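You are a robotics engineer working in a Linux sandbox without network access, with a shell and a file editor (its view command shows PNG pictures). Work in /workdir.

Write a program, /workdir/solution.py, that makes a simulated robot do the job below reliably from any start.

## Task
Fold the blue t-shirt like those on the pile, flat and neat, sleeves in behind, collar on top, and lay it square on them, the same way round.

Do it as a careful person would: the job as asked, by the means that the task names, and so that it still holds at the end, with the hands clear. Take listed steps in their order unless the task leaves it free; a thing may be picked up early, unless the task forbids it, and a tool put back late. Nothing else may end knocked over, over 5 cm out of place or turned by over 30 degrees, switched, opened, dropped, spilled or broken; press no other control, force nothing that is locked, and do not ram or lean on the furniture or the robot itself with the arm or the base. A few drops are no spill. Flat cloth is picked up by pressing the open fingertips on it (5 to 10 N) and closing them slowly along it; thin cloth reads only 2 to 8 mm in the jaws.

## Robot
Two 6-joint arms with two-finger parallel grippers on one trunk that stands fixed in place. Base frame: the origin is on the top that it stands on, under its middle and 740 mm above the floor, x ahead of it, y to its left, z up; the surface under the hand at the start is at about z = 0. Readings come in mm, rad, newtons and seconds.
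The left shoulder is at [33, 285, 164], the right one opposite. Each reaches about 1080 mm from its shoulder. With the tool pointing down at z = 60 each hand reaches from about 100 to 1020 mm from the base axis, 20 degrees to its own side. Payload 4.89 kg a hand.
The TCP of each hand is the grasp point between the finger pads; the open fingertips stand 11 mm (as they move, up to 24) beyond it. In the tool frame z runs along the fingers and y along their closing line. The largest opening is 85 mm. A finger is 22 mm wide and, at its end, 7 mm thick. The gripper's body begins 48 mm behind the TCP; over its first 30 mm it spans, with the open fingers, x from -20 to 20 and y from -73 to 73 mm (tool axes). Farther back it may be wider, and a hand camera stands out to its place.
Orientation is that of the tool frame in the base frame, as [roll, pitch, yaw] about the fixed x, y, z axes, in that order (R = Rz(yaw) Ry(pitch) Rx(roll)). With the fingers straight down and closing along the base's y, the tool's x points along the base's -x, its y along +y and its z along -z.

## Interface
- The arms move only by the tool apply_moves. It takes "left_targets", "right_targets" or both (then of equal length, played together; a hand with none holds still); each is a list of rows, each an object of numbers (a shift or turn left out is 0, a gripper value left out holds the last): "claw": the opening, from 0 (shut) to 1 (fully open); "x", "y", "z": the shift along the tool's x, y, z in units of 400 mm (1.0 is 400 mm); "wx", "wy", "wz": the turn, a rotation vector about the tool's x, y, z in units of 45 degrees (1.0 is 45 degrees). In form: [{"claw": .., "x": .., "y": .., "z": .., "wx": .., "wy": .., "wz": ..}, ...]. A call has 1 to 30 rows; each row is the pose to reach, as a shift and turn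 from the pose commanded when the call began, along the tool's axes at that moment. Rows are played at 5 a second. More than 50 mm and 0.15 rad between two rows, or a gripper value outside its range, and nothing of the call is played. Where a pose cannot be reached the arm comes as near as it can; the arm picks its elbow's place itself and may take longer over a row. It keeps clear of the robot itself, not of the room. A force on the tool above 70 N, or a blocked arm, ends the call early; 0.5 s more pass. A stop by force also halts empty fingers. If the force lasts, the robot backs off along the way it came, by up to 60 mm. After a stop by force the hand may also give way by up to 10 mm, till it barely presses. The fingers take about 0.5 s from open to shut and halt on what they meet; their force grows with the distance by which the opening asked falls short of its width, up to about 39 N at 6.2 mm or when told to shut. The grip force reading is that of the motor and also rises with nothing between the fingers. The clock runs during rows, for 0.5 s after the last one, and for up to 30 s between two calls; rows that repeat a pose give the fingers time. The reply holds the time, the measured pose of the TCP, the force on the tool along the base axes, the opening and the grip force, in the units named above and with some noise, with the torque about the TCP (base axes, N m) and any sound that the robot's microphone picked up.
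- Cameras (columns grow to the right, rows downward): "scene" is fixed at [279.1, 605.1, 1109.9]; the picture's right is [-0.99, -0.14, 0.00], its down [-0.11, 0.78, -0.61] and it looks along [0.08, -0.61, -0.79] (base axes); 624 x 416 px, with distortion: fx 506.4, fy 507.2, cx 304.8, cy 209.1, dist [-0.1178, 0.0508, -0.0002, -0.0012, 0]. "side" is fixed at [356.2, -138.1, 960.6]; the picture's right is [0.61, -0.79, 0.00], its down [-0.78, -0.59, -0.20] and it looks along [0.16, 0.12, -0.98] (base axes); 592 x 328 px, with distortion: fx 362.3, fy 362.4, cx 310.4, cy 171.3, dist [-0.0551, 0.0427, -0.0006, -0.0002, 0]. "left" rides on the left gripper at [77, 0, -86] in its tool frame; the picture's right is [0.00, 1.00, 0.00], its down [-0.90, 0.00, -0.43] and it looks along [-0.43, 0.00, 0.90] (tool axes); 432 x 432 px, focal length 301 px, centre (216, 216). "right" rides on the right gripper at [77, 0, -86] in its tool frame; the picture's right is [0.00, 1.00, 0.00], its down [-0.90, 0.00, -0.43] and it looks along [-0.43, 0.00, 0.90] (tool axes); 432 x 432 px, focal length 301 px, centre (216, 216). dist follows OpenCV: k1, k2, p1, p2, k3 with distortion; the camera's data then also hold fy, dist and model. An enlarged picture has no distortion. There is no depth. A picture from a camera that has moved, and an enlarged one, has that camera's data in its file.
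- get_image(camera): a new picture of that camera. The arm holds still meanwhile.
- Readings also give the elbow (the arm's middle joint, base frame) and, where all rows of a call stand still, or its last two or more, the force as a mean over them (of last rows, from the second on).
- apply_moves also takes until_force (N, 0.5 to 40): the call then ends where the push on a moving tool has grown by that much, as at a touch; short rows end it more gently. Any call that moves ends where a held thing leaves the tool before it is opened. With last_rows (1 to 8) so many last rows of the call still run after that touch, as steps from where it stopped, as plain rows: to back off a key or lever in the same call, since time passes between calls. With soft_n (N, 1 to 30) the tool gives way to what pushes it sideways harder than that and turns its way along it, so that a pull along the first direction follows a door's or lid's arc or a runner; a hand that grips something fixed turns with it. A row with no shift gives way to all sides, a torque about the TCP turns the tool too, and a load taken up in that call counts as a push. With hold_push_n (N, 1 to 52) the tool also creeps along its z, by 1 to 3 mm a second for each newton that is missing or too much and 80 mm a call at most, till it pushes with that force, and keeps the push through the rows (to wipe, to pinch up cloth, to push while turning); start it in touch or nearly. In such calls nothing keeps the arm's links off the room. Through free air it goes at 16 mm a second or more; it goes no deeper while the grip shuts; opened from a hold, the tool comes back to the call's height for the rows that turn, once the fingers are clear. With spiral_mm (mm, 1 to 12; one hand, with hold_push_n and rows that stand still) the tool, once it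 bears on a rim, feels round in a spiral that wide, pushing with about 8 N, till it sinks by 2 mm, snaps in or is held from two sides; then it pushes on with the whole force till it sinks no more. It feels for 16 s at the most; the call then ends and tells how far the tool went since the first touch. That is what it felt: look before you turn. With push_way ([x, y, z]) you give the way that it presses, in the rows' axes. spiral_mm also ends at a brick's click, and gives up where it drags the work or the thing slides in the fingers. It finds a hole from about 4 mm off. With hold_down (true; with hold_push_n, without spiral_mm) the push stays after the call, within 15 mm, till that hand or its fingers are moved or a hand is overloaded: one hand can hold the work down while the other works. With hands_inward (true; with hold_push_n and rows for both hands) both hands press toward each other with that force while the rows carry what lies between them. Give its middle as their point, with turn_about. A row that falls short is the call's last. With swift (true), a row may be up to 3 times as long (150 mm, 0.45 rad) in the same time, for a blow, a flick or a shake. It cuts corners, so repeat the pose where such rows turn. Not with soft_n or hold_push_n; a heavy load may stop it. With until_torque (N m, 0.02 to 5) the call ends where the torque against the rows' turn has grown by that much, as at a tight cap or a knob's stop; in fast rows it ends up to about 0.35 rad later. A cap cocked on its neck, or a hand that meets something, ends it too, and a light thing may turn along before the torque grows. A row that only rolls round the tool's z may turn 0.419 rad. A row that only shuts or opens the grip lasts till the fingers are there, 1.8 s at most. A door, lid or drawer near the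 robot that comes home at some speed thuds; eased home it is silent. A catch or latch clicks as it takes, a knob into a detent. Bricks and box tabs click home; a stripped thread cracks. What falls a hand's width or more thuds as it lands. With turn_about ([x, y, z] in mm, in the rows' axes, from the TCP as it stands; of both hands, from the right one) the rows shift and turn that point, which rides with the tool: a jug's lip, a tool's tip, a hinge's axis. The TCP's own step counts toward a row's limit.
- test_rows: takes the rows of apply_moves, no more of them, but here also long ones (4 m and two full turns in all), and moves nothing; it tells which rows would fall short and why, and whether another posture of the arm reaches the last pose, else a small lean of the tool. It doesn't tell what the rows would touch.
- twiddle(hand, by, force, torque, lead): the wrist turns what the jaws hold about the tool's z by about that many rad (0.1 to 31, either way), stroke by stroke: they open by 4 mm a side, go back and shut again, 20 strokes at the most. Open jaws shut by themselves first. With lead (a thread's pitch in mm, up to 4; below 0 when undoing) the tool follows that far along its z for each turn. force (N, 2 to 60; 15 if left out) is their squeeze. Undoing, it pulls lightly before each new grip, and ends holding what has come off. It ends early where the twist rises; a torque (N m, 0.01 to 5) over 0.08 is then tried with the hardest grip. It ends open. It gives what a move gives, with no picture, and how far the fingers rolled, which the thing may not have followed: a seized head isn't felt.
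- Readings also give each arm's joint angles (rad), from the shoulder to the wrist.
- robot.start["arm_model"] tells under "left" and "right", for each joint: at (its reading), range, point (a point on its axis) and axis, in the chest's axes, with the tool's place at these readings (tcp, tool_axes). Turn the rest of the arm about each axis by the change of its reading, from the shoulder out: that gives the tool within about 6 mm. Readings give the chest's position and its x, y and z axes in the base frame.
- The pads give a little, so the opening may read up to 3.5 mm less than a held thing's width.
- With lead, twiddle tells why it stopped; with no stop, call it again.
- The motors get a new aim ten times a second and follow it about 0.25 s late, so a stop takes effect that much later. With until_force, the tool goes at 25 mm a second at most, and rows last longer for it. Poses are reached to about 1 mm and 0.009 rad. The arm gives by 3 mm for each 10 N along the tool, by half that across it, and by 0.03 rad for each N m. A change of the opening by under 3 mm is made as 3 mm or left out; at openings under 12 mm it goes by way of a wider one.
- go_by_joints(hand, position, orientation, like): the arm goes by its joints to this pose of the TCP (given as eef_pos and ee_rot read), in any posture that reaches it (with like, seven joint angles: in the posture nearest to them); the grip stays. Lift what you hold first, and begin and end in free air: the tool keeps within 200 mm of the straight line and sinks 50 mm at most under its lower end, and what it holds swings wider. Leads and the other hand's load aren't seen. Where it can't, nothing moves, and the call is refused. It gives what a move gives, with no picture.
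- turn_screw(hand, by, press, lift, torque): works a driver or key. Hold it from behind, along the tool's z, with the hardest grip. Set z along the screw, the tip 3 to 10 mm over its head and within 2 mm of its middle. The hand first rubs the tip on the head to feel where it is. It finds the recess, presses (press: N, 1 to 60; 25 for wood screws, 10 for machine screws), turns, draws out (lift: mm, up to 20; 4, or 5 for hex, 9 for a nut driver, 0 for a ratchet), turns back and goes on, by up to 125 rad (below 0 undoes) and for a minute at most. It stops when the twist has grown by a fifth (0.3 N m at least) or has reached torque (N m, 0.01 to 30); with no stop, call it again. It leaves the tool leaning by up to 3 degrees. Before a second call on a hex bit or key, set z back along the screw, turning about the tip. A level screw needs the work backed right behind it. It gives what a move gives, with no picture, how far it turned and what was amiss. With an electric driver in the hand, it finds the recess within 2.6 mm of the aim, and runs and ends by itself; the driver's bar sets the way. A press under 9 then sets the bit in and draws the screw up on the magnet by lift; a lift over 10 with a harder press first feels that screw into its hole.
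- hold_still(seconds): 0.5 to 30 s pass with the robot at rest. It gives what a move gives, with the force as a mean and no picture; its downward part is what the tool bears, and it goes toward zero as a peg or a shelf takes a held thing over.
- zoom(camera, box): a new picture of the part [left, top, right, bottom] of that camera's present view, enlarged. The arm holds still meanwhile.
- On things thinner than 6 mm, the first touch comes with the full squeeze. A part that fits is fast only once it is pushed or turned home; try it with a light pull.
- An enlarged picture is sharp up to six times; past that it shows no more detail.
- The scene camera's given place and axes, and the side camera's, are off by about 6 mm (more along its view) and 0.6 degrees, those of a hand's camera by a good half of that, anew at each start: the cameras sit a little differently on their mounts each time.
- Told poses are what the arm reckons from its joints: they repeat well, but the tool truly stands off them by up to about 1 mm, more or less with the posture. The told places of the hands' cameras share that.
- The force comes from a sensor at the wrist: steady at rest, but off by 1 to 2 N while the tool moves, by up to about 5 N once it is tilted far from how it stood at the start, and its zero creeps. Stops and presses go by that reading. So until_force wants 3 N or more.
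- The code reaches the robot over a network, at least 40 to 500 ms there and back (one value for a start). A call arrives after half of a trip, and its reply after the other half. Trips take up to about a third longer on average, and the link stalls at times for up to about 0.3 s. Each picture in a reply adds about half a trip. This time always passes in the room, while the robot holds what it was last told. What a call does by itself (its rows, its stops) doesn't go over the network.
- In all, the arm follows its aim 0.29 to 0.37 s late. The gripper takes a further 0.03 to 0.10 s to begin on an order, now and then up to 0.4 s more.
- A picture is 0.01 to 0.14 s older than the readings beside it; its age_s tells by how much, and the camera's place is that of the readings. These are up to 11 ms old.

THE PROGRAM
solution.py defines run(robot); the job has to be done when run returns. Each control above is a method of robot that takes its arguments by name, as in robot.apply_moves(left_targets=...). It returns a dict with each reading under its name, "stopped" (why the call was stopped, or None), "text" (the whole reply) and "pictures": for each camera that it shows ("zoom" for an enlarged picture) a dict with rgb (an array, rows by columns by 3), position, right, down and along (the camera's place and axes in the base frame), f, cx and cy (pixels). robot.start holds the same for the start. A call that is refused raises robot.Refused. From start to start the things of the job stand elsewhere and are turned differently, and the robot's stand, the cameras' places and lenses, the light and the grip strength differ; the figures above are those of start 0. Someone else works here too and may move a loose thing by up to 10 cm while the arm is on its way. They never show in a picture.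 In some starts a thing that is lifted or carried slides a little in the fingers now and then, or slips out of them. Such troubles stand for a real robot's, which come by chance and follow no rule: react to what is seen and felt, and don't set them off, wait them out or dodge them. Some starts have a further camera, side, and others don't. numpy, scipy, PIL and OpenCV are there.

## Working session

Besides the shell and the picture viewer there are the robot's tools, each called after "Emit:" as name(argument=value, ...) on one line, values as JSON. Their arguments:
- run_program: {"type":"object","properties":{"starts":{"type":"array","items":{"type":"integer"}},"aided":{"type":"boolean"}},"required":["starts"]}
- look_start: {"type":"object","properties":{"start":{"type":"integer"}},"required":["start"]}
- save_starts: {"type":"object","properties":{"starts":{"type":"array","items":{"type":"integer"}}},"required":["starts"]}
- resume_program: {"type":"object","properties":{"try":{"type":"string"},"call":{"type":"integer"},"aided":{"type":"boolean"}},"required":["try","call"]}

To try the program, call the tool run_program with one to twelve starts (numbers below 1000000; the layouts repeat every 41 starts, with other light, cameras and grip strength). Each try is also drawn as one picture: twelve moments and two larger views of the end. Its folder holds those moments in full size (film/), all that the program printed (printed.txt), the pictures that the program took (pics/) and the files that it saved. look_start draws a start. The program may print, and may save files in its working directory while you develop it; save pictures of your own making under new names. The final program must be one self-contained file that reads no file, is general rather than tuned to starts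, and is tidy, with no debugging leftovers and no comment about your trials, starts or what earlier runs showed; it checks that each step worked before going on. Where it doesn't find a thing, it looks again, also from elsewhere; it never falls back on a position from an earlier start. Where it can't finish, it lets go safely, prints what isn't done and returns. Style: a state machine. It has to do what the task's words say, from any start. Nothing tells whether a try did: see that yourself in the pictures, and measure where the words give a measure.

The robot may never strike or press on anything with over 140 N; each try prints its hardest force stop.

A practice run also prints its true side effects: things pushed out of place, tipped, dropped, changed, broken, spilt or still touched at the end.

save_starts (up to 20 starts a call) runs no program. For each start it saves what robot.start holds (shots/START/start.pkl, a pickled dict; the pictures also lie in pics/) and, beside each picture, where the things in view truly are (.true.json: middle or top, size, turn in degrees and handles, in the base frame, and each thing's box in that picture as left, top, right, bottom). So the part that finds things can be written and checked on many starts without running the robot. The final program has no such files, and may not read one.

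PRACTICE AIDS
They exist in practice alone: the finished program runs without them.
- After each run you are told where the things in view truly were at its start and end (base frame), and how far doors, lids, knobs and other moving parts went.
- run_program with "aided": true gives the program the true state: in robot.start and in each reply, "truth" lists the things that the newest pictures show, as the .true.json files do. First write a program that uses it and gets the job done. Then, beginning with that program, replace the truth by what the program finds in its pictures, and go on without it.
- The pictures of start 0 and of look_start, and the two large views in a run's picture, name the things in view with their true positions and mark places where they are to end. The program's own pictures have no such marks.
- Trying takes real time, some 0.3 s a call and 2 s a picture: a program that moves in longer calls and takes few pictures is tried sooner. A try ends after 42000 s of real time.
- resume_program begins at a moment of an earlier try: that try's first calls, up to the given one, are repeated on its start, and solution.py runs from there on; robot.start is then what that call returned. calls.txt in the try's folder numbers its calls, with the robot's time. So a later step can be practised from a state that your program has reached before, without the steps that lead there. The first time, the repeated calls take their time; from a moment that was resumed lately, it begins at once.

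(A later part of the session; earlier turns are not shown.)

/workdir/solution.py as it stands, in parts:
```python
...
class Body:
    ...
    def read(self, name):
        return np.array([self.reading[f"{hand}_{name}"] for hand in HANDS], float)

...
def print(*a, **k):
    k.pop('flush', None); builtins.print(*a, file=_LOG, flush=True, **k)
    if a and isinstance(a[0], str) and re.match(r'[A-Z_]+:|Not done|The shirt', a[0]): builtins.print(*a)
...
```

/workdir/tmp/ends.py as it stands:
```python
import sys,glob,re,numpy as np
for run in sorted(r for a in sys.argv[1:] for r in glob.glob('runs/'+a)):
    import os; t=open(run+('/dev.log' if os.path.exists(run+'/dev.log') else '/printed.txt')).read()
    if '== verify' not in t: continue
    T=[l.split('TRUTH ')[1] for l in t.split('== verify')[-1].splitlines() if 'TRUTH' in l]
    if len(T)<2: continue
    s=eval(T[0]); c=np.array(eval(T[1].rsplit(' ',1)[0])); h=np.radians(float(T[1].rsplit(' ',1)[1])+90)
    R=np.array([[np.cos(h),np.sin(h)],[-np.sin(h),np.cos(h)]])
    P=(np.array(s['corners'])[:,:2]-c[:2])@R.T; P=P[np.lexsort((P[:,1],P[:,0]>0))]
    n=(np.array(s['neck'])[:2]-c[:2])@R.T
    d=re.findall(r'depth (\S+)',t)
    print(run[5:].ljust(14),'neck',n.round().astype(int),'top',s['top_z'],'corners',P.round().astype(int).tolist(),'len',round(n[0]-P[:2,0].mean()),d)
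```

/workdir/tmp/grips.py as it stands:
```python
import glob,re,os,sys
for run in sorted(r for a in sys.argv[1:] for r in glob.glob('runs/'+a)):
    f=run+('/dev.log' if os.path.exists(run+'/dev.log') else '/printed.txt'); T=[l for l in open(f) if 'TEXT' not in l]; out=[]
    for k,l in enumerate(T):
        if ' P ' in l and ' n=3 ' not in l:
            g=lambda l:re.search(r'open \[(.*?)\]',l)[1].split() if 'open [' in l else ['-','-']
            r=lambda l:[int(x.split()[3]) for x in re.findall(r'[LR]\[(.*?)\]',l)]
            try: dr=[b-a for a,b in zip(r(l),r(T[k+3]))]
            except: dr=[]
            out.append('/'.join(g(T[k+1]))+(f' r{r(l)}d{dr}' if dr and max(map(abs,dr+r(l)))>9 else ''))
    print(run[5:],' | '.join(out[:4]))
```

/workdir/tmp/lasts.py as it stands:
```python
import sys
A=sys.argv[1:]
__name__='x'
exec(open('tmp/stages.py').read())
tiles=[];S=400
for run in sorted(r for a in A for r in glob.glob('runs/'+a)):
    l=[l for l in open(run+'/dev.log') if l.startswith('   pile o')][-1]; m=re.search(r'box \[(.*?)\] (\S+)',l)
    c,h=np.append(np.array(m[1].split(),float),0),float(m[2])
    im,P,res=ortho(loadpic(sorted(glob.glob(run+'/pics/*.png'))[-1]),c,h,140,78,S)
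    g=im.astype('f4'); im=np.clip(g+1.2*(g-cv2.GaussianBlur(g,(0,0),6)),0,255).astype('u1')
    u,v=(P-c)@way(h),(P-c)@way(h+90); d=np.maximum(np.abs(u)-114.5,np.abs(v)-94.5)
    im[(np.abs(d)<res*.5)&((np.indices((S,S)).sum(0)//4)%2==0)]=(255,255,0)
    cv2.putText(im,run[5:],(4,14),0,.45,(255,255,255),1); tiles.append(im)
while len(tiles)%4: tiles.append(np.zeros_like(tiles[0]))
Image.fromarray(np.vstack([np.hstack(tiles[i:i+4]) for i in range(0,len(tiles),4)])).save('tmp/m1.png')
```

Emit:
run_program(starts=[369,370,371,372,373,374,380,384,394,396,397,401], aided=true)

```text
start 369: the program ran to its end; ended at 185 s after 98 calls; force stops 0; side effects: none; picture: runs/040_start369/film.png
truly, at the start (base frame, mm): blue t-shirt middle [446.0, 24.0, 2.0], its own corners (two of the hem, then the upper outer ends) [[603.0, -214.0, 2.0], [270.0, -200.0, 2.0], [199.0, 149.0, 3.0], [703.0, 128.0, 3.0]], the middle of its top edge [455.0, 227.0, 2.0], 100% lying open; folded blue t-shirt middle [324.0, -409.0, 52.0], turned -92.0 degrees; folded blue t-shirt middle [330.0, -404.0, 31.0], turned -90.0 degrees; folded blue t-shirt middle [324.0, -412.0, 10.0], turned -93.0 degrees
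truly, at the end (base frame, mm): blue t-shirt middle [313.0, -412.0, 75.0], its own corners (two of the hem, then the upper outer ends) [[409.0, -369.0, 77.0], [393.0, -438.0, 71.0], [332.0, -441.0, 67.0], [342.0, -457.0, 79.0]], the middle of its top edge [427.0, -410.0, 64.0], 28% lying open; folded blue t-shirt middle [324.0, -409.0, 52.0], turned -92.0 degrees; folded blue t-shirt middle [330.0, -404.0, 31.0], turned -90.0 degrees; folded blue t-shirt middle [324.0, -412.0, 10.0], turned -93.0 degrees
The shirt lies folded on the pile.

start 370: the program ran to its end; ended at 191 s after 97 calls; force stops 0; side effects: none; picture: runs/040_start370/film.png
truly, at the start (base frame, mm): blue t-shirt middle [395.0, 40.0, 2.0], its own corners (two of the hem, then the upper outer ends) [[601.0, -157.0, 2.0], [274.0, -218.0, 2.0], [126.0, 106.0, 3.0], [622.0, 200.0, 3.0]], the middle of its top edge [357.0, 239.0, 2.0], 100% lying open; folded blue t-shirt middle [410.0, -403.0, 52.0], turned -118.0 degrees; folded blue t-shirt middle [415.0, -397.0, 31.0], turned -117.0 degrees; folded blue t-shirt middle [407.0, -400.0, 10.0], turned -120.0 degrees
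truly, at the end (base frame, mm): blue t-shirt middle [396.0, -395.0, 75.0], its own corners (two of the hem, then the upper outer ends) [[498.0, -420.0, 75.0], [463.0, -471.0, 72.0], [365.0, -446.0, 71.0], [398.0, -445.0, 85.0]], the middle of its top edge [491.0, -440.0, 70.0], 27% lying open; folded blue t-shirt middle [410.0, -403.0, 52.0], turned -118.0 degrees; folded blue t-shirt middle [415.0, -397.0, 31.0], turned -117.0 degrees; folded blue t-shirt middle [407.0, -400.0, 10.0], turned -120.0 degrees
The shirt lies folded on the pile.

start 371: the program ran to its end; ended at 195 s after 99 calls; force stops 0; side effects: none; picture: runs/040_start371/film.png
truly, at the start (base frame, mm): blue t-shirt middle [387.0, -20.0, 2.0], its own corners (two of the hem, then the upper outer ends) [[590.0, -221.0, 2.0], [261.0, -276.0, 2.0], [119.0, 51.0, 3.0], [617.0, 135.0, 3.0]], the middle of its top edge [353.0, 180.0, 2.0], 100% lying open; folded blue t-shirt middle [296.0, -460.0, 52.0], turned -114.0 degrees; folded blue t-shirt middle [302.0, -456.0, 31.0], turned -112.0 degrees; folded blue t-shirt middle [294.0, -458.0, 10.0], turned -115.0 degrees
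truly, at the end (base frame, mm): blue t-shirt middle [295.0, -465.0, 76.0], its own corners (two of the hem, then the upper outer ends) [[400.0, -465.0, 77.0], [365.0, -522.0, 76.0], [285.0, -465.0, 67.0], [305.0, -513.0, 78.0]], the middle of its top edge [392.0, -502.0, 66.0], 27% lying open; folded blue t-shirt middle [296.0, -460.0, 52.0], turned -114.0 degrees; folded blue t-shirt middle [302.0, -456.0, 31.0], turned -112.0 degrees; folded blue t-shirt middle [294.0, -458.0, 10.0], turned -115.0 degrees
The shirt lies folded on the pile.

start 372: the program ran to its end; ended at 197 s after 97 calls; force stops 0; side effects: none; picture: runs/040_start372/film.png
truly, at the start (base frame, mm): blue t-shirt middle [374.0, 54.0, 2.0], its own corners (two of the hem, then the upper outer ends) [[584.0, -139.0, 2.0], [258.0, -207.0, 2.0], [103.0, 115.0, 3.0], [598.0, 218.0, 3.0]], the middle of its top edge [333.0, 252.0, 2.0], 100% lying open; folded blue t-shirt middle [400.0, -419.0, 52.0], turned -120.0 degrees; folded blue t-shirt middle [405.0, -414.0, 31.0], turned -119.0 degrees; folded blue t-shirt middle [397.0, -417.0, 10.0], turned -122.0 degrees
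truly, at the end (base frame, mm): blue t-shirt middle [389.0, -414.0, 75.0], its own corners (two of the hem, then the upper outer ends) [[497.0, -430.0, 75.0], [454.0, -496.0, 76.0], [362.0, -471.0, 72.0], [387.0, -459.0, 88.0]], the middle of its top edge [488.0, -462.0, 64.0], 29% lying open; folded blue t-shirt middle [400.0, -419.0, 52.0], turned -120.0 degrees; folded blue t-shirt middle [405.0, -414.0, 31.0], turned -119.0 degrees; folded blue t-shirt middle [397.0, -417.0, 10.0], turned -122.0 degrees
The shirt lies folded on the pile.

start 373: the program ran to its end; ended at 208 s after 100 calls; force stops 0; side effects: none; picture: runs/040_start373/film.png
truly, at the start (base frame, mm): blue t-shirt middle [369.0, 22.0, 2.0], its own corners (two of the hem, then the upper outer ends) [[512.0, -225.0, 2.0], [180.0, -192.0, 2.0], [129.0, 161.0, 3.0], [631.0, 112.0, 3.0]], the middle of its top edge [388.0, 224.0, 2.0], 100% lying open; folded blue t-shirt middle [387.0, -455.0, 52.0], turned -105.0 degrees; folded blue t-shirt middle [393.0, -456.0, 31.0], turned -104.0 degrees; folded blue t-shirt middle [386.0, -459.0, 10.0], turned -106.0 degrees
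truly, at the end (base frame, mm): blue t-shirt middle [378.0, -454.0, 75.0], its own corners (two of the hem, then the upper outer ends) [[477.0, -434.0, 74.0], [457.0, -509.0, 77.0], [412.0, -452.0, 68.0], [386.0, -509.0, 78.0]], the middle of its top edge [479.0, -493.0, 64.0], 28% lying open; folded blue t-shirt middle [387.0, -455.0, 52.0], turned -105.0 degrees; folded blue t-shirt middle [393.0, -456.0, 31.0], turned -104.0 degrees; folded blue t-shirt middle [386.0, -459.0, 10.0], turned -106.0 degrees
The shirt lies folded on the pile.

start 374: the program ran to its end; ended at 214 s after 101 calls; force stops 0; side effects: none; picture: runs/040_start374/film.png
truly, at the start (base frame, mm): blue t-shirt middle [412.0, 0.0, 2.0], its own corners (two of the hem, then the upper outer ends) [[584.0, -227.0, 2.0], [251.0, -236.0, 2.0], [157.0, 108.0, 3.0], [661.0, 121.0, 3.0]], the middle of its top edge [407.0, 203.0, 2.0], 100% lying open; folded blue t-shirt middle [344.0, -485.0, 52.0], turned -77.0 degrees; folded blue t-shirt middle [349.0, -475.0, 31.0], turned -75.0 degrees
truly, at the end (base frame, mm): blue t-shirt middle [331.0, -489.0, 76.0], its own corners (two of the hem, then the upper outer ends) [[423.0, -427.0, 78.0], [431.0, -494.0, 78.0], [346.0, -528.0, 75.0], [357.0, -526.0, 79.0]], the middle of its top edge [434.0, -451.0, 70.0], 28% lying open
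The shirt lies folded on the pile.

start 380: the program ran to its end; ended at 202 s after 97 calls; force stops 0; side effects: none; picture: runs/040_start380/film.png
truly, at the start (base frame, mm): blue t-shirt middle [310.0, 52.0, 2.0], its own corners (two of the hem, then the upper outer ends) [[595.0, 34.0, 2.0], [384.0, -224.0, 2.0], [62.0, -70.0, 3.0], [382.0, 320.0, 3.0]], the middle of its top edge [154.0, 181.0, 2.0], 100% lying open; folded blue t-shirt middle [562.0, -311.0, 52.0], turned -28.0 degrees; folded blue t-shirt middle [560.0, -303.0, 31.0], turned -27.0 degrees; folded blue t-shirt middle [562.0, -309.0, 10.0], turned -29.0 degrees
truly, at the end (base frame, mm): blue t-shirt middle [564.0, -317.0, 76.0], its own corners (two of the hem, then the upper outer ends) [[573.0, -217.0, 78.0], [627.0, -244.0, 77.0], [617.0, -325.0, 72.0], [615.0, -316.0, 84.0]], the middle of its top edge [611.0, -227.0, 64.0], 27% lying open; folded blue t-shirt middle [562.0, -311.0, 52.0], turned -28.0 degrees; folded blue t-shirt middle [560.0, -303.0, 31.0], turned -27.0 degrees; folded blue t-shirt middle [562.0, -309.0, 10.0], turned -29.0 degrees
The shirt lies folded on the pile.

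start 384: the program ran to its end; ended at 187 s after 95 calls; force stops 0; side effects: none; picture: runs/040_start384/film.png
truly, at the start (base frame, mm): blue t-shirt middle [307.0, 18.0, 2.0], its own corners (two of the hem, then the upper outer ends) [[591.0, -16.0, 2.0], [365.0, -262.0, 2.0], [52.0, -90.0, 3.0], [393.0, 281.0, 3.0]], the middle of its top edge [158.0, 155.0, 2.0], 100% lying open; folded blue t-shirt middle [424.0, -415.0, 52.0], turned -70.0 degrees; folded blue t-shirt middle [424.0, -408.0, 31.0], turned -69.0 degrees; folded blue t-shirt middle [420.0, -415.0, 10.0], turned -72.0 degrees
truly, at the end (base frame, mm): blue t-shirt middle [415.0, -419.0, 75.0], its own corners (two of the hem, then the upper outer ends) [[492.0, -351.0, 75.0], [511.0, -421.0, 76.0], [441.0, -425.0, 67.0], [450.0, -459.0, 79.0]], the middle of its top edge [519.0, -385.0, 64.0], 28% lying open; folded blue t-shirt middle [424.0, -415.0, 52.0], turned -70.0 degrees; folded blue t-shirt middle [424.0, -408.0, 31.0], turned -69.0 degrees; folded blue t-shirt middle [420.0, -415.0, 10.0], turned -72.0 degrees
The shirt lies folded on the pile.

start 394: the program ran to its end; ended at 251 s after 100 calls; force stops 0; side effects: none; picture: runs/040_start394/film.png
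truly, at the start (base frame, mm): blue t-shirt middle [301.0, 56.0, 2.0], its own corners (two of the hem, then the upper outer ends) [[335.0, -228.0, 2.0], [43.0, -67.0, 2.0], [135.0, 278.0, 3.0], [577.0, 35.0, 3.0]], the middle of its top edge [398.0, 233.0, 2.0], 100% lying open
truly, at the end (base frame, mm): blue t-shirt middle [-98.0, -202.0, 74.0], its own corners (two of the hem, then the upper outer ends) [[-14.0, -264.0, 71.0], [-82.0, -302.0, 79.0], [-77.0, -253.0, 70.0], [-126.0, -237.0, 82.0]], the middle of its top edge [-49.0, -296.0, 64.0], 28% lying open; folded blue t-shirt middle [-91.0, -213.0, 52.0], turned -151.0 degrees; folded blue t-shirt middle [-88.0, -217.0, 31.0], turned -150.0 degrees; folded blue t-shirt middle [-95.0, -214.0, 10.0], turned -152.0 degrees
The shirt lies folded on the pile.

start 396: the program ran to its end; ended at 243 s after 103 calls; force stops 0; side effects: none; picture: runs/040_start396/film.png
truly, at the start (base frame, mm): blue t-shirt middle [349.0, -6.0, 2.0], its own corners (two of the hem, then the upper outer ends) [[532.0, -224.0, 2.0], [200.0, -249.0, 2.0], [88.0, 90.0, 3.0], [592.0, 127.0, 3.0]], the middle of its top edge [333.0, 196.0, 2.0], 100% lying open; folded blue t-shirt middle [296.0, -427.0, 52.0], turned -90.0 degrees; folded blue t-shirt middle [304.0, -421.0, 31.0], turned -89.0 degrees; folded blue t-shirt middle [296.0, -429.0, 10.0], turned -91.0 degrees
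truly, at the end (base frame, mm): blue t-shirt middle [278.0, -426.0, 75.0], its own corners (two of the hem, then the upper outer ends) [[383.0, -383.0, 77.0], [378.0, -466.0, 72.0], [287.0, -469.0, 71.0], [294.0, -474.0, 79.0]], the middle of its top edge [387.0, -414.0, 68.0], 28% lying open; folded blue t-shirt middle [296.0, -427.0, 52.0], turned -90.0 degrees; folded blue t-shirt middle [304.0, -421.0, 31.0], turned -89.0 degrees; folded blue t-shirt middle [296.0, -429.0, 10.0], turned -91.0 degrees
The shirt lies folded on the pile.

start 397: the program ran to its end; ended at 247 s after 98 calls; force stops 0; side effects: none; picture: runs/040_start397/film.png
truly, at the start (base frame, mm): blue t-shirt middle [296.0, 70.0, 2.0], its own corners (two of the hem, then the upper outer ends) [[581.0, 82.0, 2.0], [399.0, -196.0, 2.0], [62.0, -78.0, 3.0], [338.0, 344.0, 3.0]], the middle of its top edge [126.0, 181.0, 2.0], 100% lying open; folded blue t-shirt middle [538.0, -312.0, 52.0], turned -21.0 degrees; folded blue t-shirt middle [539.0, -308.0, 31.0], turned -19.0 degrees; folded blue t-shirt middle [542.0, -314.0, 10.0], turned -22.0 degrees
truly, at the end (base frame, mm): blue t-shirt middle [533.0, -327.0, 75.0], its own corners (two of the hem, then the upper outer ends) [[527.0, -222.0, 77.0], [602.0, -252.0, 76.0], [573.0, -344.0, 77.0], [587.0, -306.0, 84.0]], the middle of its top edge [584.0, -224.0, 64.0], 29% lying open; folded blue t-shirt middle [538.0, -312.0, 52.0], turned -21.0 degrees; folded blue t-shirt middle [539.0, -308.0, 31.0], turned -19.0 degrees; folded blue t-shirt middle [542.0, -314.0, 10.0], turned -22.0 degrees
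The shirt lies folded on the pile.

start 401: the program ran to its end; ended at 247 s after 105 calls; force stops 0; side effects: none; picture: runs/040_start401/film.png
truly, at the start (base frame, mm): blue t-shirt middle [304.0, 161.0, 2.0], its own corners (two of the hem, then the upper outer ends) [[498.0, -48.0, 2.0], [168.0, -89.0, 2.0], [40.0, 244.0, 3.0], [540.0, 306.0, 3.0]], the middle of its top edge [279.0, 362.0, 2.0], 100% lying open
truly, at the end (base frame, mm): blue t-shirt middle [126.0, -224.0, 76.0], its own corners (two of the hem, then the upper outer ends) [[218.0, -198.0, 78.0], [200.0, -263.0, 77.0], [166.0, -193.0, 67.0], [147.0, -272.0, 84.0]], the middle of its top edge [220.0, -249.0, 64.0], 27% lying open; folded blue t-shirt middle [132.0, -224.0, 52.0], turned -99.0 degrees; folded blue t-shirt middle [138.0, -226.0, 31.0], turned -98.0 degrees; folded blue t-shirt middle [131.0, -232.0, 10.0], turned -101.0 degrees
The shirt lies folded on the pile.
```

```bash
cd /workdir && export OMP_NUM_THREADS=1 && R=$(ls runs | tail -1 | cut -c1-3) && cp -r src src_$R && for r in runs/${R}_*; do echo $r $(grep -h "VARIANT\|depth" $r/dev.log); done; python3 tmp/grips.py "${R}_*"; python3 tmp/checks.py "${R}_*"; python3 tmp/ends.py "${R}_*"; python3 tmp/lasts.py "${R}_*"
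```

```text
runs/040_start369 VARIANT {'long': 0, 'key': 5684} depth 44.8 hem 413 edge 433
runs/040_start370 VARIANT {'long': 1, 'key': 5295} depth 41.0 hem 424 edge 439
runs/040_start371 VARIANT {'long': 1, 'key': 6043} depth 41.0 hem 428 edge 439
runs/040_start372 VARIANT {'long': 1, 'key': 5995} depth 41.2 hem 417 edge 434
runs/040_start373 VARIANT {'long': 0, 'key': 5222} depth 41.0 hem 431 edge 440
runs/040_start374 VARIANT {'long': 0, 'key': 5320} depth 45.1 hem 417 edge 437
runs/040_start380 VARIANT {'long': 0, 'key': 5008} depth 41.0 hem 437 edge 441
runs/040_start384 VARIANT {'long': 0, 'key': 5296} depth 45.9 hem 414 edge 434
runs/040_start394 VARIANT {'long': 1, 'key': 5293} depth 41.0 hem 423 edge 436
runs/040_start396 VARIANT {'long': 1, 'key': 5375} depth 41.0 hem 419 edge 435
runs/040_start397 VARIANT {'long': 1, 'key': 5209} depth 45.1 hem 417 edge 437
runs/040_start401 VARIANT {'long': 1, 'key': 4863} depth 50.1 hem 413 edge 438
040_start369 3.9/4.8 | 4.5/3.9 | 4.5/2.8 | 6.4/6.7 r[0, 0]d[-11, 18]
040_start370 4./4.8 | 2.8/4.8 | 4./6.4 | 6./6.8
040_start371 4./4.8 | 4./4.4 | 3.6/4. | 6.5/7.2
040_start372 3.5/4.5 | 3.8/4.5 | 3.5/4.5 | 6.6/5.9
040_start373 2.8/4.3 | 2.4/4.8 | 3.6/4.1 r[-11, -2]d[1, 9] | 6.4/6.9
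040_start374 2.8/4.9 | 3.1/3.8 | 3.5/6.3 | 6.6/6.6
040_start380 2.8/4.8 | 2.8/4.8 | 2.4/4. | 7.2/6.8
040_start384 2.7/4.8 | 4.1/4.4 | 2.4/6.5 | 6.8/7.1
040_start394 3.6/4.3 | 3.6/4.3 | 4./4. | 7.3/6.3 r[-13, 7]d[5, 9]
040_start396 2.9/4.8 | 3.8/5.1 | 3.5/5.1 | 6.4/6.4 r[-2, 1]d[-12, 20]
040_start397 4./5.3 | 3.5/5.3 | 2./5.9 | 6.4/7.3
040_start401 3.7/5.1 | 2.4/4.8 r[-12, 0]d[1, 0] | 3.7/2.7 | 6.8/8.8 r[-16, 16]d[13, -10]
040 369 | print 108 m90 3.3 || pile 226x189 over 9 size 229x198 mid -3,-5 print 8
040 370 | print 104 m90 2.9 || pile 226x191 over 7 size 221x197 mid -8,4 print 5
040 371 | print 101 m90 3.1 || pile 226x189 over 18 size 225x206 mid 6,-10 print 19
040 372 | print 105 m90 3.2 || pile 226x190 over 3 size 227x195 mid -3,-0 print 4
040 373 | print 102 m90 3.7 || pile 226x190 over 7 size 225x200 mid -1,-2 print 14
040 374 | print 105 m90 3.7 || pile 226x188 over 9 size 229x201 mid -3,-3 print 1
040 380 | print 102 m90 2.7 || pile 226x189 over 5 size 224x192 mid 2,-4 print 15
040 384 | print 104 m90 2.4 || pile 226x188 over 7 size 227x199 mid -1,-1 print 7
040 394 | print 99 m90 2.4 || pile 225x188 over 7 size 224x194 mid -8,-2 print 3
040 396 | print 108 m90 2.3 || pile 226x189 over 9 size 227x198 mid -9,0 print 6
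040 397 | print 103 m90 2.8 || pile 226x188 over 9 size 230x205 mid -5,-1 print 2
040 401 | print 96 m90 3.0 || pile 226x187 over 6 size 220x194 mid -0,-3 print 19
040_start369   neck [103   3] top 94 corners [[-110, -102], [-114, 89], [89, -85], [91, 94]] len 215 ['44.8']
040_start370   neck [89  5] top 99 corners [[-108, -90], [-107, 98], [80, -93], [86, 94]] len 196 ['41.0']
040_start371   neck [105   1] top 100 corners [[-77, -105], [-101, 83], [103, -90], [100, 93]] len 193 ['41.0']
040_start372   neck [98  7] top 99 corners [[-103, -96], [-114, 94], [95, -86], [90, 94]] len 206 ['41.2']
040_start373   neck [ 99 -13] top 96 corners [[-103, -95], [-108, 94], [101, -92], [99, 81]] len 204 ['41.0']
040_start380   neck [97 -4] top 98 corners [[-89, -98], [-109, 84], [108, -82], [97, 86]] len 197 ['41.0']
040_start384   neck [100  -4] top 95 corners [[-105, -93], [-110, 95], [96, -93], [96, 86]] len 207 ['45.9']
040_start394   neck [93 -4] top 94 corners [[-105, -98], [-119, 91], [94, -86], [88, 91]] len 205 ['41.0']
040_start396   neck [91 13] top 94 corners [[-108, -95], [-116, 95], [83, -92], [82, 99]] len 203 ['41.0']
040_start397   neck [ 99 -11] top 95 corners [[-114, -92], [-114, 98], [89, -92], [90, 88]] len 212 ['45.1']
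040_start401   neck [ 91 -11] top 107 corners [[-109, -85], [-100, 89], [90, -86], [98, 82]] len 195 ['50.1']
```

View /workdir/tmp/m1.png

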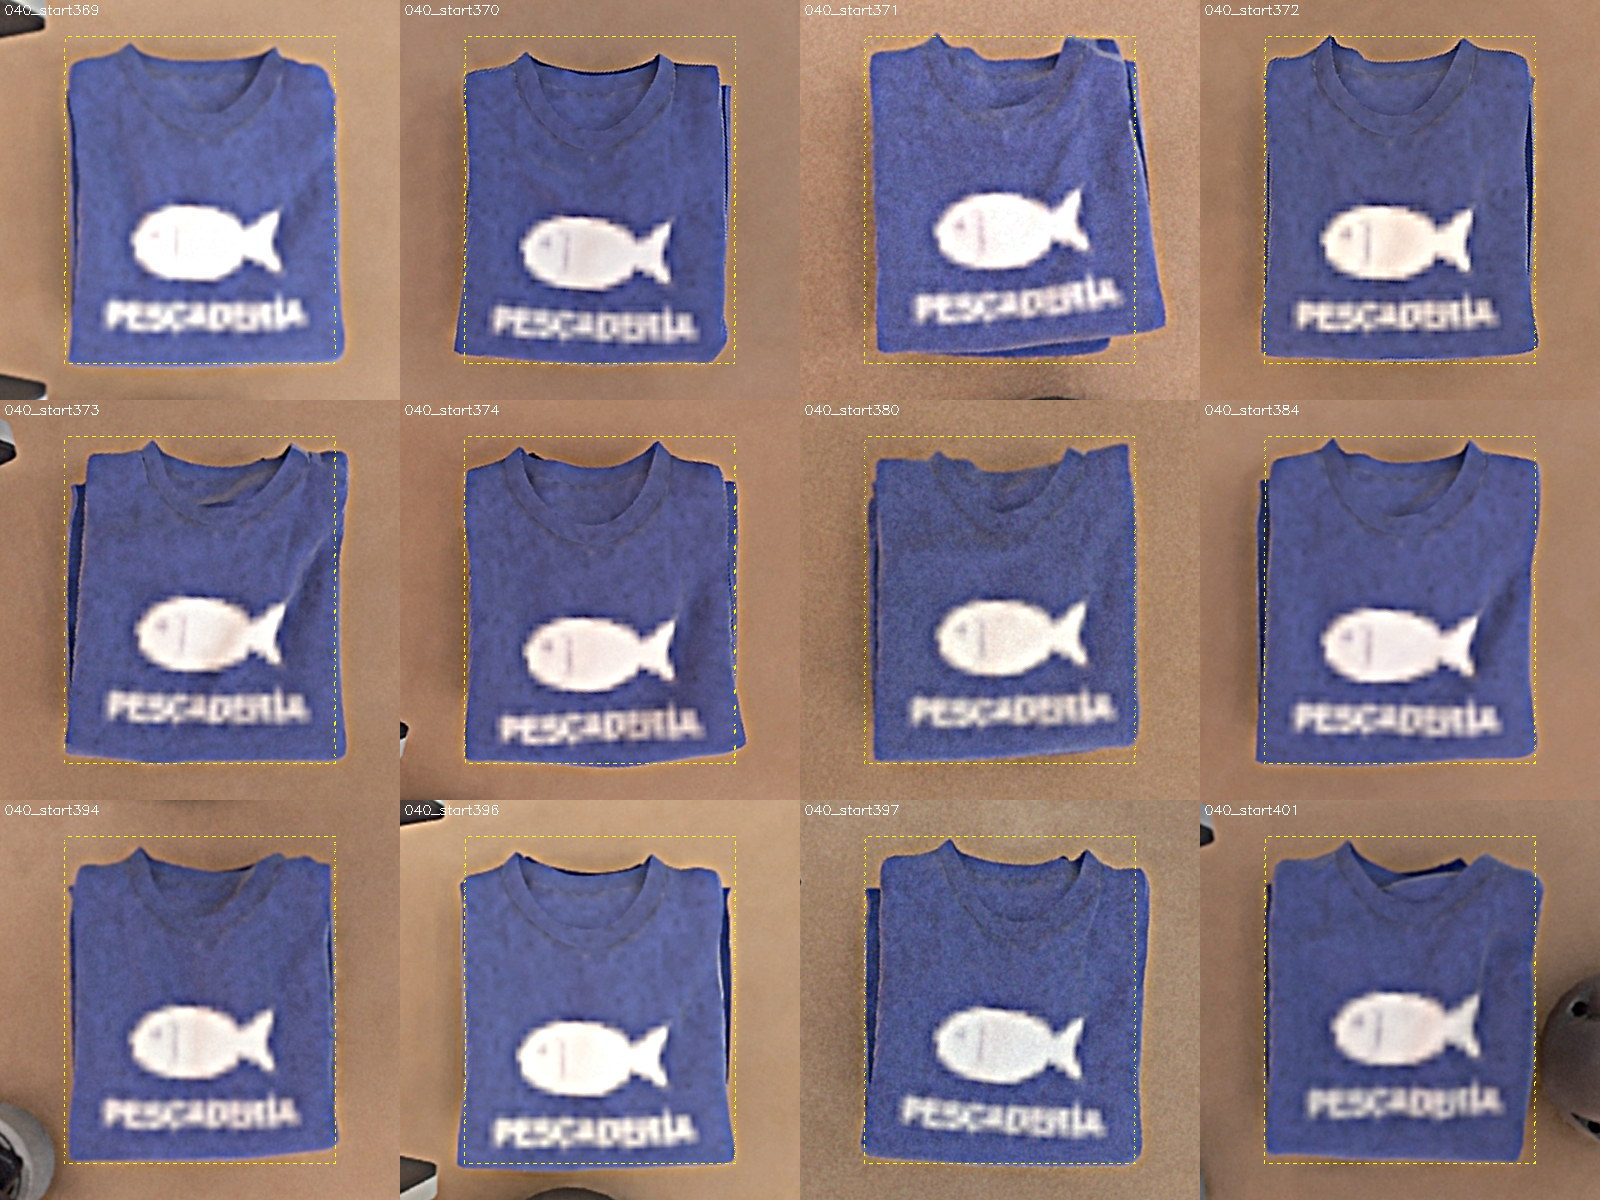

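```bash
cd /workdir && cat build.sh && ./build.sh && wc -l solution.py && grep -n -i -E "hook|variant|dev\.log|truth|open\(|pickle|imwrite|\.save|debug|trial|start [0-9]" solution.py; python3 -m pyflakes solution.py 2>/dev/null; python3 -c "import ast;ast.parse(open('solution.py').read());print('ok')"
```

```text
#!/bin/bash
# build.sh [dev] [extra files]: assembles solution.py
cd /workdir
cat src/a_*.py src/b_*.py src/c_*.py src/d_*.py src/e_*.py src/f_*.py > solution.py
if [ "$1" = dev ]; then shift; cat src/z_hooks.py "$@" >> solution.py; fi
python3 -c "import ast;ast.parse(open('solution.py').read())" && wc -l solution.py
1249 solution.py
1249 solution.py
556:            hooks = np.stack([tips[..., 0, :], tips.mean(-2), tips[..., 1, :]], -2)
557:            cloth = np.stack([hooks, hooks - load * UP], -2), [25.] * 3
599:            trials = changes + np.linalg.solve(curvature, pull).reshape(changes.shape) * np.reshape([1, .5, .2, .05], (-1, 1, 1))
601:            best = min(zip(trials, self.margins(bent(trials), **limits)), key=lambda trial: cost(*trial))
ok
```

```bash
cd /workdir && sed -n 1,420p solution.py
```

```text
"""Folds the blue t-shirt like those on the pile and lays it square on them.

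Lengths are in mm, angles in degrees. A hand's pose is (x, y, z, roll, pitch, heading): the place
of its closed fingertips, and its turn from pointing down. The heading is the fingers' closing
line, and a positive pitch leans the hand's body that way. A stance is the poses of both hands,
a path is a row of stances.
"""
import copy
import itertools
import math
import re
from dataclasses import dataclass, replace
from enum import Enum, auto

import cv2
import numpy as np
from scipy.linalg import block_diag
from scipy.ndimage import map_coordinates
from scipy.optimize import least_squares
from scipy.spatial.transform import Rotation

HANDS = ("left", "right")
UP = np.array([0., 0., 1.])
TOOL_DOWN = np.array([[0., 1., 0.], [1., 0., 0.], [0., 0., -1.]])
FULL_OPENING = 85.
FINGER_REACH = 24.
FINGER_THICKNESS = 7.
CAMERA_FROM_TIPS = np.array([77., 0., -110.])
CAMERA_TILT = 25.5
VIEW_HEADINGS = (90., 0., -90., 180.)


class Setback(Exception):
    """A step did not go as planned."""


class DeadEnd(Setback):
    """A step cannot be done at all."""


# ---------------------------------------------------------------- geometry

def way(heading):
    """The level unit vector of a heading."""
    angle = np.radians(heading)
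    return np.stack([np.cos(angle), np.sin(angle), 0 * angle], -1)


def heading_of(vector):
    return math.degrees(math.atan2(vector[1], vector[0]))


def wrap(angle):
    return (angle + 180) % 360 - 180


def dot(a, b):
    return (a * b).sum(-1)


def length(vector):
    return np.sqrt(dot(vector, vector))


def unit(vector):
    return vector / length(vector)[..., None]


def turned(vector, angle):
    """The vector turned about the upright axis."""
    return vector[..., :1] * way(angle) + vector[..., 1:2] * way(angle + 90) + vector[..., 2:] * UP


def sample(keys, ticks):
    """Values between the keys, at fractional indices."""
    index = np.minimum(ticks.astype(int), len(keys) - 2)
    share = (ticks - index).reshape((-1,) + (1,) * (keys.ndim - 1))
    return keys[index] * (1 - share) + keys[index + 1] * share


def tool_axes(angles):
    turn = Rotation.from_euler("xyz", np.reshape(angles, (-1, 3)), degrees=True).as_matrix()
    return (turn @ TOOL_DOWN).reshape(np.shape(angles) + (3,))


def tool_frames(poses):
    """The TCP and the tool's axes at these poses."""
    axes = tool_axes(poses[..., 3:])
    return poses[..., :3] - FINGER_REACH * axes[..., 2], axes


def spread(poses, senses, opening):
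    """The poses in which the jaws stand open, with the inner fingertips at the given places.

    A sense is +1 where the heading points from the inner finger to the outer one, else -1.
    """
    axes = tool_axes(poses[..., 3:])
    drawn_back = FINGER_REACH - np.interp(opening, [0, 20, 40, 60, 85], [24, 23.7, 22, 18.5, 11])
    result = poses.copy()
    result[..., :3] += np.reshape(senses, (-1, 1)) * axes[..., 1] * opening / 2 + axes[..., 2] * drawn_back
    return result


def jaw_lean(opening, drop):
    """The lean that sets the outer fingertip lower than the inner one by drop."""
    return math.degrees(math.asin(min(drop / (opening + FINGER_THICKNESS), 0.24)))


def open_jaws(grips, senses, opening, drop):
    """The poses from which the jaws shut into these grips, the outer fingertips lower by drop."""
    leaning = grips.copy()
    leaning[:, 4] += senses * (jaw_lean(opening, drop) - jaw_lean(0, drop))
    return spread(leaning, senses, opening)


def raised(poses, height):
    return poses + np.array([0, 0, height, 0, 0, 0])


def link_gaps(links_a, radii_a, links_b, radii_b):
    """Gaps between each capsule of one set and each of another; a set is (..., links, 2, 3)."""
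    a0, b0 = links_a[..., :, None, 0, :], links_b[..., None, :, 0, :]
    da, db, apart = links_a[..., :, None, 1, :] - a0, links_b[..., None, :, 1, :] - b0, a0 - b0
    aa, bb, ab, ar, br = dot(da, da), dot(db, db), dot(da, db), dot(da, apart), dot(db, apart)
    s = np.clip((ab * br - ar * bb) / np.maximum(aa * bb - ab * ab, 1e-6), 0, 1)
    t = np.clip((ab * s + br) / bb, 0, 1)
    s = np.clip((ab * t - ar) / aa, 0, 1)
    gaps = length(apart + da * s[..., None] - db * t[..., None]) - np.reshape(radii_a, (-1, 1)) - radii_b
    return gaps.reshape(gaps.shape[:-2] + (-1,))


# ---------------------------------------------------------------- the shirt's shape

# Half the outline of the flat shirt: u runs from the hem to the collar, v to the side.
PATTERN = np.array([(0, 0), (0, 166), (264, 166), (247, 205), (337, 261), (349, 252), (385, 193), (406, 153),
                    (425, 104), (440, 67), (452, 54), (440, 33), (435, 0)], float)
OUTLINE = np.vstack([PATTERN, PATTERN[::-1] * (1, -1)])
COLLAR_U = PATTERN[:, 0].max()
SHOULDER_U = 425.
PRINT_U = 304.
LOST_IN_FOLDING = 33.
ACROSS = 0
USUAL_CREASES = {1: (95., 95.), -1: (95., 95.), ACROSS: (226., 226.)}


def pattern_field(border=300):
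    """Signed distances to the flat outline on a 1 mm grid, and the grid's origin."""
    origin = OUTLINE.min(0) - border
    inside = np.zeros((OUTLINE.max(0) + border - origin).astype(int), np.uint8)
    cv2.fillPoly(inside, [(OUTLINE - origin)[:, ::-1].astype(np.int32)], 1)
    field = [cv2.distanceTransform(mask, cv2.DIST_L2, cv2.DIST_MASK_PRECISE) for mask in (1 - inside, inside)]
    return cv2.GaussianBlur(field[0] - field[1] + inside, (0, 0), 1.), origin


PATTERN_FIELD, PATTERN_ORIGIN = pattern_field()


@dataclass(frozen=True)
class Shirt:
    """A shirt's place, and the creases that cut its outline.

    Creases 1 and -1 are the side folds, as half widths at the hem and at the shoulder. Crease
    ACROSS is the fold below the chest, as its u on side -1 and on side 1. hem is the u of the
    hem, which draws in as the cloth is folded.
    """
    origin: np.ndarray
    heading: float
    creases: dict
    top: float = 0.
    hem: float = 0.

    def at(self, u, v):
        return self.origin + np.multiply.outer(u, way(self.heading)) + np.multiply.outer(v, way(self.heading + 90))

    def local(self, points):
        offset = points - self.origin
        return offset @ way(self.heading), offset @ way(self.heading + 90)

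    def moved(self, change, pivot):
        """The shirt shifted by x and y and turned about the pivot."""
        x, y, turn = change
        return replace(self, origin=pivot + turned(self.origin - pivot, turn) + (x, y, 0), heading=self.heading + turn)

    def half_width(self, side, u):
        hem, shoulder = self.creases[side]
        return hem + (shoulder - hem) * u / SHOULDER_U

    def outside(self, points):
        """How far the points lie outside the outline; below 0 inside."""
        u, v = self.local(points)
        distance = map_coordinates(PATTERN_FIELD, [u - PATTERN_ORIGIN[0], v - PATTERN_ORIGIN[1]],
                                   order=1, mode="nearest", output=float)
        distance = np.maximum(distance, self.hem - u)
        for side in (1, -1):
            if side in self.creases:
                distance = np.maximum(distance, side * v - self.half_width(side, u))
        if ACROSS in self.creases:
            low, high = self.creases[ACROSS]
            distance = np.maximum(distance, (low + high) / 2 + (high - low) * v / (2 * USUAL_CREASES[1][0]) - u)
        return distance

    def middle(self):
        return self.at((np.mean(self.creases.get(ACROSS, 0.)) + COLLAR_U) / 2, 0)

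    def box(self):
        """Middle, heading, length and width of a shirt that is folded all the way."""
        ends = (np.mean(self.creases[ACROSS]), COLLAR_U)
        spine = [self.at(u, (self.half_width(1, u) - self.half_width(-1, u)) / 2) for u in ends]
        width = sum(self.half_width(side, np.mean(ends)) for side in (1, -1))
        return np.mean(spine, 0), heading_of(spine[1] - spine[0]), ends[1] - ends[0], width

    def hidden_hem(self):
        """The least u that the hem reaches beneath a shirt that is folded all the way."""
        return 2 * min(self.creases[ACROSS]) - LOST_IN_FOLDING

    def edge_height(self):
        return self.top - 10 if self.top else 2. + 3 * len(self.creases)


def shirt_folded(*creases, top=0.):
    return Shirt(np.zeros(3), 0., {crease: USUAL_CREASES[crease] for crease in creases}, top, 4. * len(creases))


PACKET = (1, -1, ACROSS)
STAGES = ((), (1,), (-1,), (1, -1), PACKET)


# ---------------------------------------------------------------- seeing

def grown(mask, pixels):
    size = 2 * pixels + 1
    return cv2.dilate(mask.astype(np.uint8), cv2.getStructuringElement(cv2.MORPH_ELLIPSE, (size, size))) > 0


def opened(mask, pixels):
    return grown(~grown(~mask, pixels), pixels)


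def cast(position, rays, height):
    return position + rays * (height - position[2]) / rays[:, 2:]


class View:
    """One picture, sorted by colour into cloth, table and the rest.

    mount is how far the camera sits off its told place: a shift and a turn, in its own axes.
    """

    def __init__(self, picture, mount=np.zeros(6)):
        rgb = cv2.GaussianBlur(picture["rgb"].astype(np.float32), (0, 0), 0.8) + 4
        red, green, blue = np.log(rgb).transpose(2, 0, 1)
        tint = green - (red + blue) / 2
        self.blueness = blue - red
        self.brightness = rgb.mean(-1)
        self.cloth = opened((self.blueness > 0.15) & (tint < -0.12), 1)
        self.table = (self.blueness < -0.38) & (np.abs(tint) < 0.12)
        bluish = self.blueness > -0.08
        self.border = grown(bluish, 1) & grown(~bluish, 1) & grown(self.cloth, 3) & grown(self.table, 3)

        rows, columns = self.cloth.shape
        pixels = np.stack(np.meshgrid(np.arange(columns), np.arange(rows)), -1).astype(np.float32) + 0.5
        lens = np.array([[picture["f"], 0, picture["cx"]], [0, picture.get("fy", picture["f"]), picture["cy"]], [0, 0, 1]])
        distortion = np.array(picture.get("dist", np.zeros(5)), float)
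        slopes = cv2.undistortPoints(pixels.reshape(-1, 1, 2), lens, distortion).reshape(rows, columns, 2)
        self.sights = np.dstack([slopes, np.ones((rows, columns))])
        self.focal_length = picture["f"]
        self.told = np.array(picture["position"], float), np.array([picture[axis] for axis in ("right", "down", "along")], float)
        self.position, self.axes = self.camera(mount)

    def camera(self, mount):
        position, axes = self.told
        return position + mount[:3] @ axes, Rotation.from_rotvec(-mount[3:], degrees=True).as_matrix() @ axes

    def past_fingers(self):
        """This view of a hand's camera, without the part that its fingers may fill and without dark things."""
        view = copy.copy(self)
        clear = self.sights[..., 1] < 0.08
        view.cloth = self.cloth & clear
        view.table = opened(self.table & clear & (self.brightness > 0.5 * np.percentile(self.brightness, 80)), 3)
        return view

    def ground(self, mask, height=0.):
        """The points at this height that the masked pixels show."""
        rays = self.sights[mask] @ self.axes
        return cast(self.position, rays[rays[:, 2] < -0.25], height)

    def prints(self):
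        """Masks of the white figures that are printed on cloth, the largest first."""
        if not self.cloth.any():
            return []
        white = (self.brightness > 1.7 * np.median(self.brightness[self.cloth])) & (np.abs(self.blueness + 0.1) < 0.27)
        count, labels, stats, _ = cv2.connectedComponentsWithStats(white.astype(np.uint8))
        found = []
        for label in sorted(range(1, count), key=lambda k: -stats[k, cv2.CC_STAT_AREA])[:25]:
            mask = labels == label
            slant = -self.sights[mask].mean(0) @ self.axes[:, 2]
            area = mask.sum() * (self.position[2] / self.focal_length) ** 2 / max(slant, 0.25) ** 3
            if 1200 < area < 9000 and self.cloth[grown(mask, 4) & ~grown(mask, 2)].mean() > 0.65:
                found.append(mask)
        return found


class Chart:
    """What several views show of the table, on a coarse grid."""
    CELL = 8.
    X = np.arange(-500., 1150., CELL)
    Y = np.arange(-950., 950., CELL)

    def __init__(self, views, height=0., ignore=None):
        self.points = np.stack(np.meshgrid(self.X, self.Y, [0.], indexing="ij"), -1)[:, :, 0]
        self.cloth = np.zeros(self.points.shape[:2], np.float32)
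        self.printed = self.cloth.copy()
        for view in views:
            white = np.logical_or.reduce(view.prints() + [np.zeros_like(view.cloth)])
            total, cloth, table, printed = (self.count(view.ground(mask, height)) for mask in
                                            (np.ones_like(white), view.cloth | white, view.table, white))
            self.cloth += (cloth - table) / np.maximum(total, 1)
            self.printed += printed / np.maximum(total, 1)
        self.cloth, self.printed = np.clip(self.cloth, -1, 1), np.clip(self.printed, 0, 1)
        if ignore is not None:
            hidden = ignore.outside(self.points) < 35
            self.cloth[hidden], self.printed[hidden] = np.minimum(self.cloth[hidden], 0), 0

    def count(self, points):
        bins = [np.append(axis, axis[-1] + self.CELL) - self.CELL / 2 for axis in (self.X, self.Y)]
        return np.histogram2d(points[:, 0], points[:, 1], bins)[0]

    def search(self, shape, headings=range(0, 360, 5)):
        """The score of the best place for this shape, and the shirt at that place."""
        ticks = np.arange(-40, 41) * self.CELL
        patch = np.stack(np.meshgrid(ticks, ticks, [0.], indexing="ij"), -1)[:, :, 0]
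        best = None
        for heading in headings:
            shirt = replace(shape, heading=heading)
            shirt = replace(shirt, origin=shirt.origin - shirt.middle())
            scores = self.correlate(self.cloth - 0.15, shirt.outside(patch) < 0)
            if ACROSS in shape.creases:
                scores += 5 * self.correlate(self.printed, length(patch - shirt.at(PRINT_U, 0)) < 45)
            cell = np.unravel_index(scores.argmax(), scores.shape)
            if best is None or scores[cell] > best[0]:
                best = scores[cell], replace(shirt, origin=shirt.origin + self.points[cell])
        return best

    def shows(self, shirt):
        """Whether most of this shirt is seen where it is thought to be, with its print if that is on top."""
        inside = shirt.outside(self.points) < 0
        return np.maximum(self.cloth[inside], 0).mean() > 0.6 and (not shirt.top or self.shows_print(shirt))

    def shows_print(self, shirt):
        return self.printed[shirt.outside(self.points) < 0].sum() > 12

    def bare_stretch(self, point, direction):
        """How far bare table reaches from the point in that direction."""
        steps = np.arange(0., 100., self.CELL / 2)
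        cells = (point + np.outer(steps, direction) - self.points[0, 0])[:, :2] / self.CELL
        return steps[np.argmax(map_coordinates(self.cloth, cells.T, order=1) > -0.3)]

    def differs_from(self, other, near):
        """The area near these points where one chart has cloth and the other bare table, well clear of its borders."""
        within = length(self.points[:, :, None, :2] - near[:, :2]).min(-1) < 150
        clashes = [~grown(sign * other.cloth < 0.5, 2) & (sign * self.cloth < -0.5) for sign in (1, -1)]
        return (np.logical_or(*clashes) & within).sum() * self.CELL ** 2

    @staticmethod
    def correlate(chart, kernel):
        return cv2.filter2D(chart.astype(np.float32), -1, kernel.astype(np.float32), borderType=cv2.BORDER_CONSTANT)


def outline_points(shirt, views, ignore=None, within=150.):
    """The points of a cloth's border that the views show near this shirt."""
    points = np.vstack([view.ground(view.border, shirt.edge_height()) for view in views])
    distance = shirt.outside(points)
    keep = distance < within
    if ignore is not None:
        other = ignore.outside(points)
        keep &= (other > 60) | (other > distance + 10)
    return points[keep]


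def fit_shirt(shirt, points):
    """Moves a shirt and its creases till its outline lies on the points."""
    names = list(shirt.creases)
    middle = shirt.middle()

    def moved(change):
        creases = {name: tuple(shirt.creases[name] + change[4 + 2 * k:6 + 2 * k]) for k, name in enumerate(names)}
        return replace(shirt.moved(change[:3], middle), hem=shirt.hem + change[3], creases=creases)

    leeway = np.array([30., 30., 4., 6.] + [6., 6.] * len(names))
    change = np.zeros(len(leeway))
    for scale in (14., 5.):
        change = least_squares(lambda c: np.append(moved(c).outside(points), 3 * c / leeway), change,
                               loss="cauchy", f_scale=scale, x_scale=leeway, max_nfev=30).x
    return moved(change)


def fit_mounts(shirt, views):
    """How the hands' cameras sit, from their views (hand, view) of the flat shirt; None if these disagree."""
    height, middle = shirt.edge_height(), shirt.middle()
    sights = []
    for _, view in views:
        border = view.sights[view.border]
        sights.append(border[np.abs(shirt.outside(cast(view.position, border @ view.axes, height))) < 35][::3])

    def misfits(change):
        placed = shirt.moved(change[12:], middle)
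        cameras = [view.camera(change[6 * k:6 * k + 6]) for k, view in views]
        return [placed.outside(cast(position, border @ axes, height)) for (position, axes), border in zip(cameras, sights)]

    leeway = np.array([4., 4., 4., 0.4, 0.4, 0.4] * 2 + [30., 30., 4.])
    change = np.zeros(len(leeway))
    for scale in (10., 2.):
        change = least_squares(lambda c: np.concatenate(misfits(c) + [2 * c / leeway]), change,
                               loss="soft_l1", f_scale=scale, x_scale=leeway, max_nfev=30).x
    if all(len(misfit) > 60 and np.median(np.abs(misfit)) < 2 for misfit in misfits(change)):
        return change[:12].reshape(2, 6)
    return None


def find_wall(views):
```

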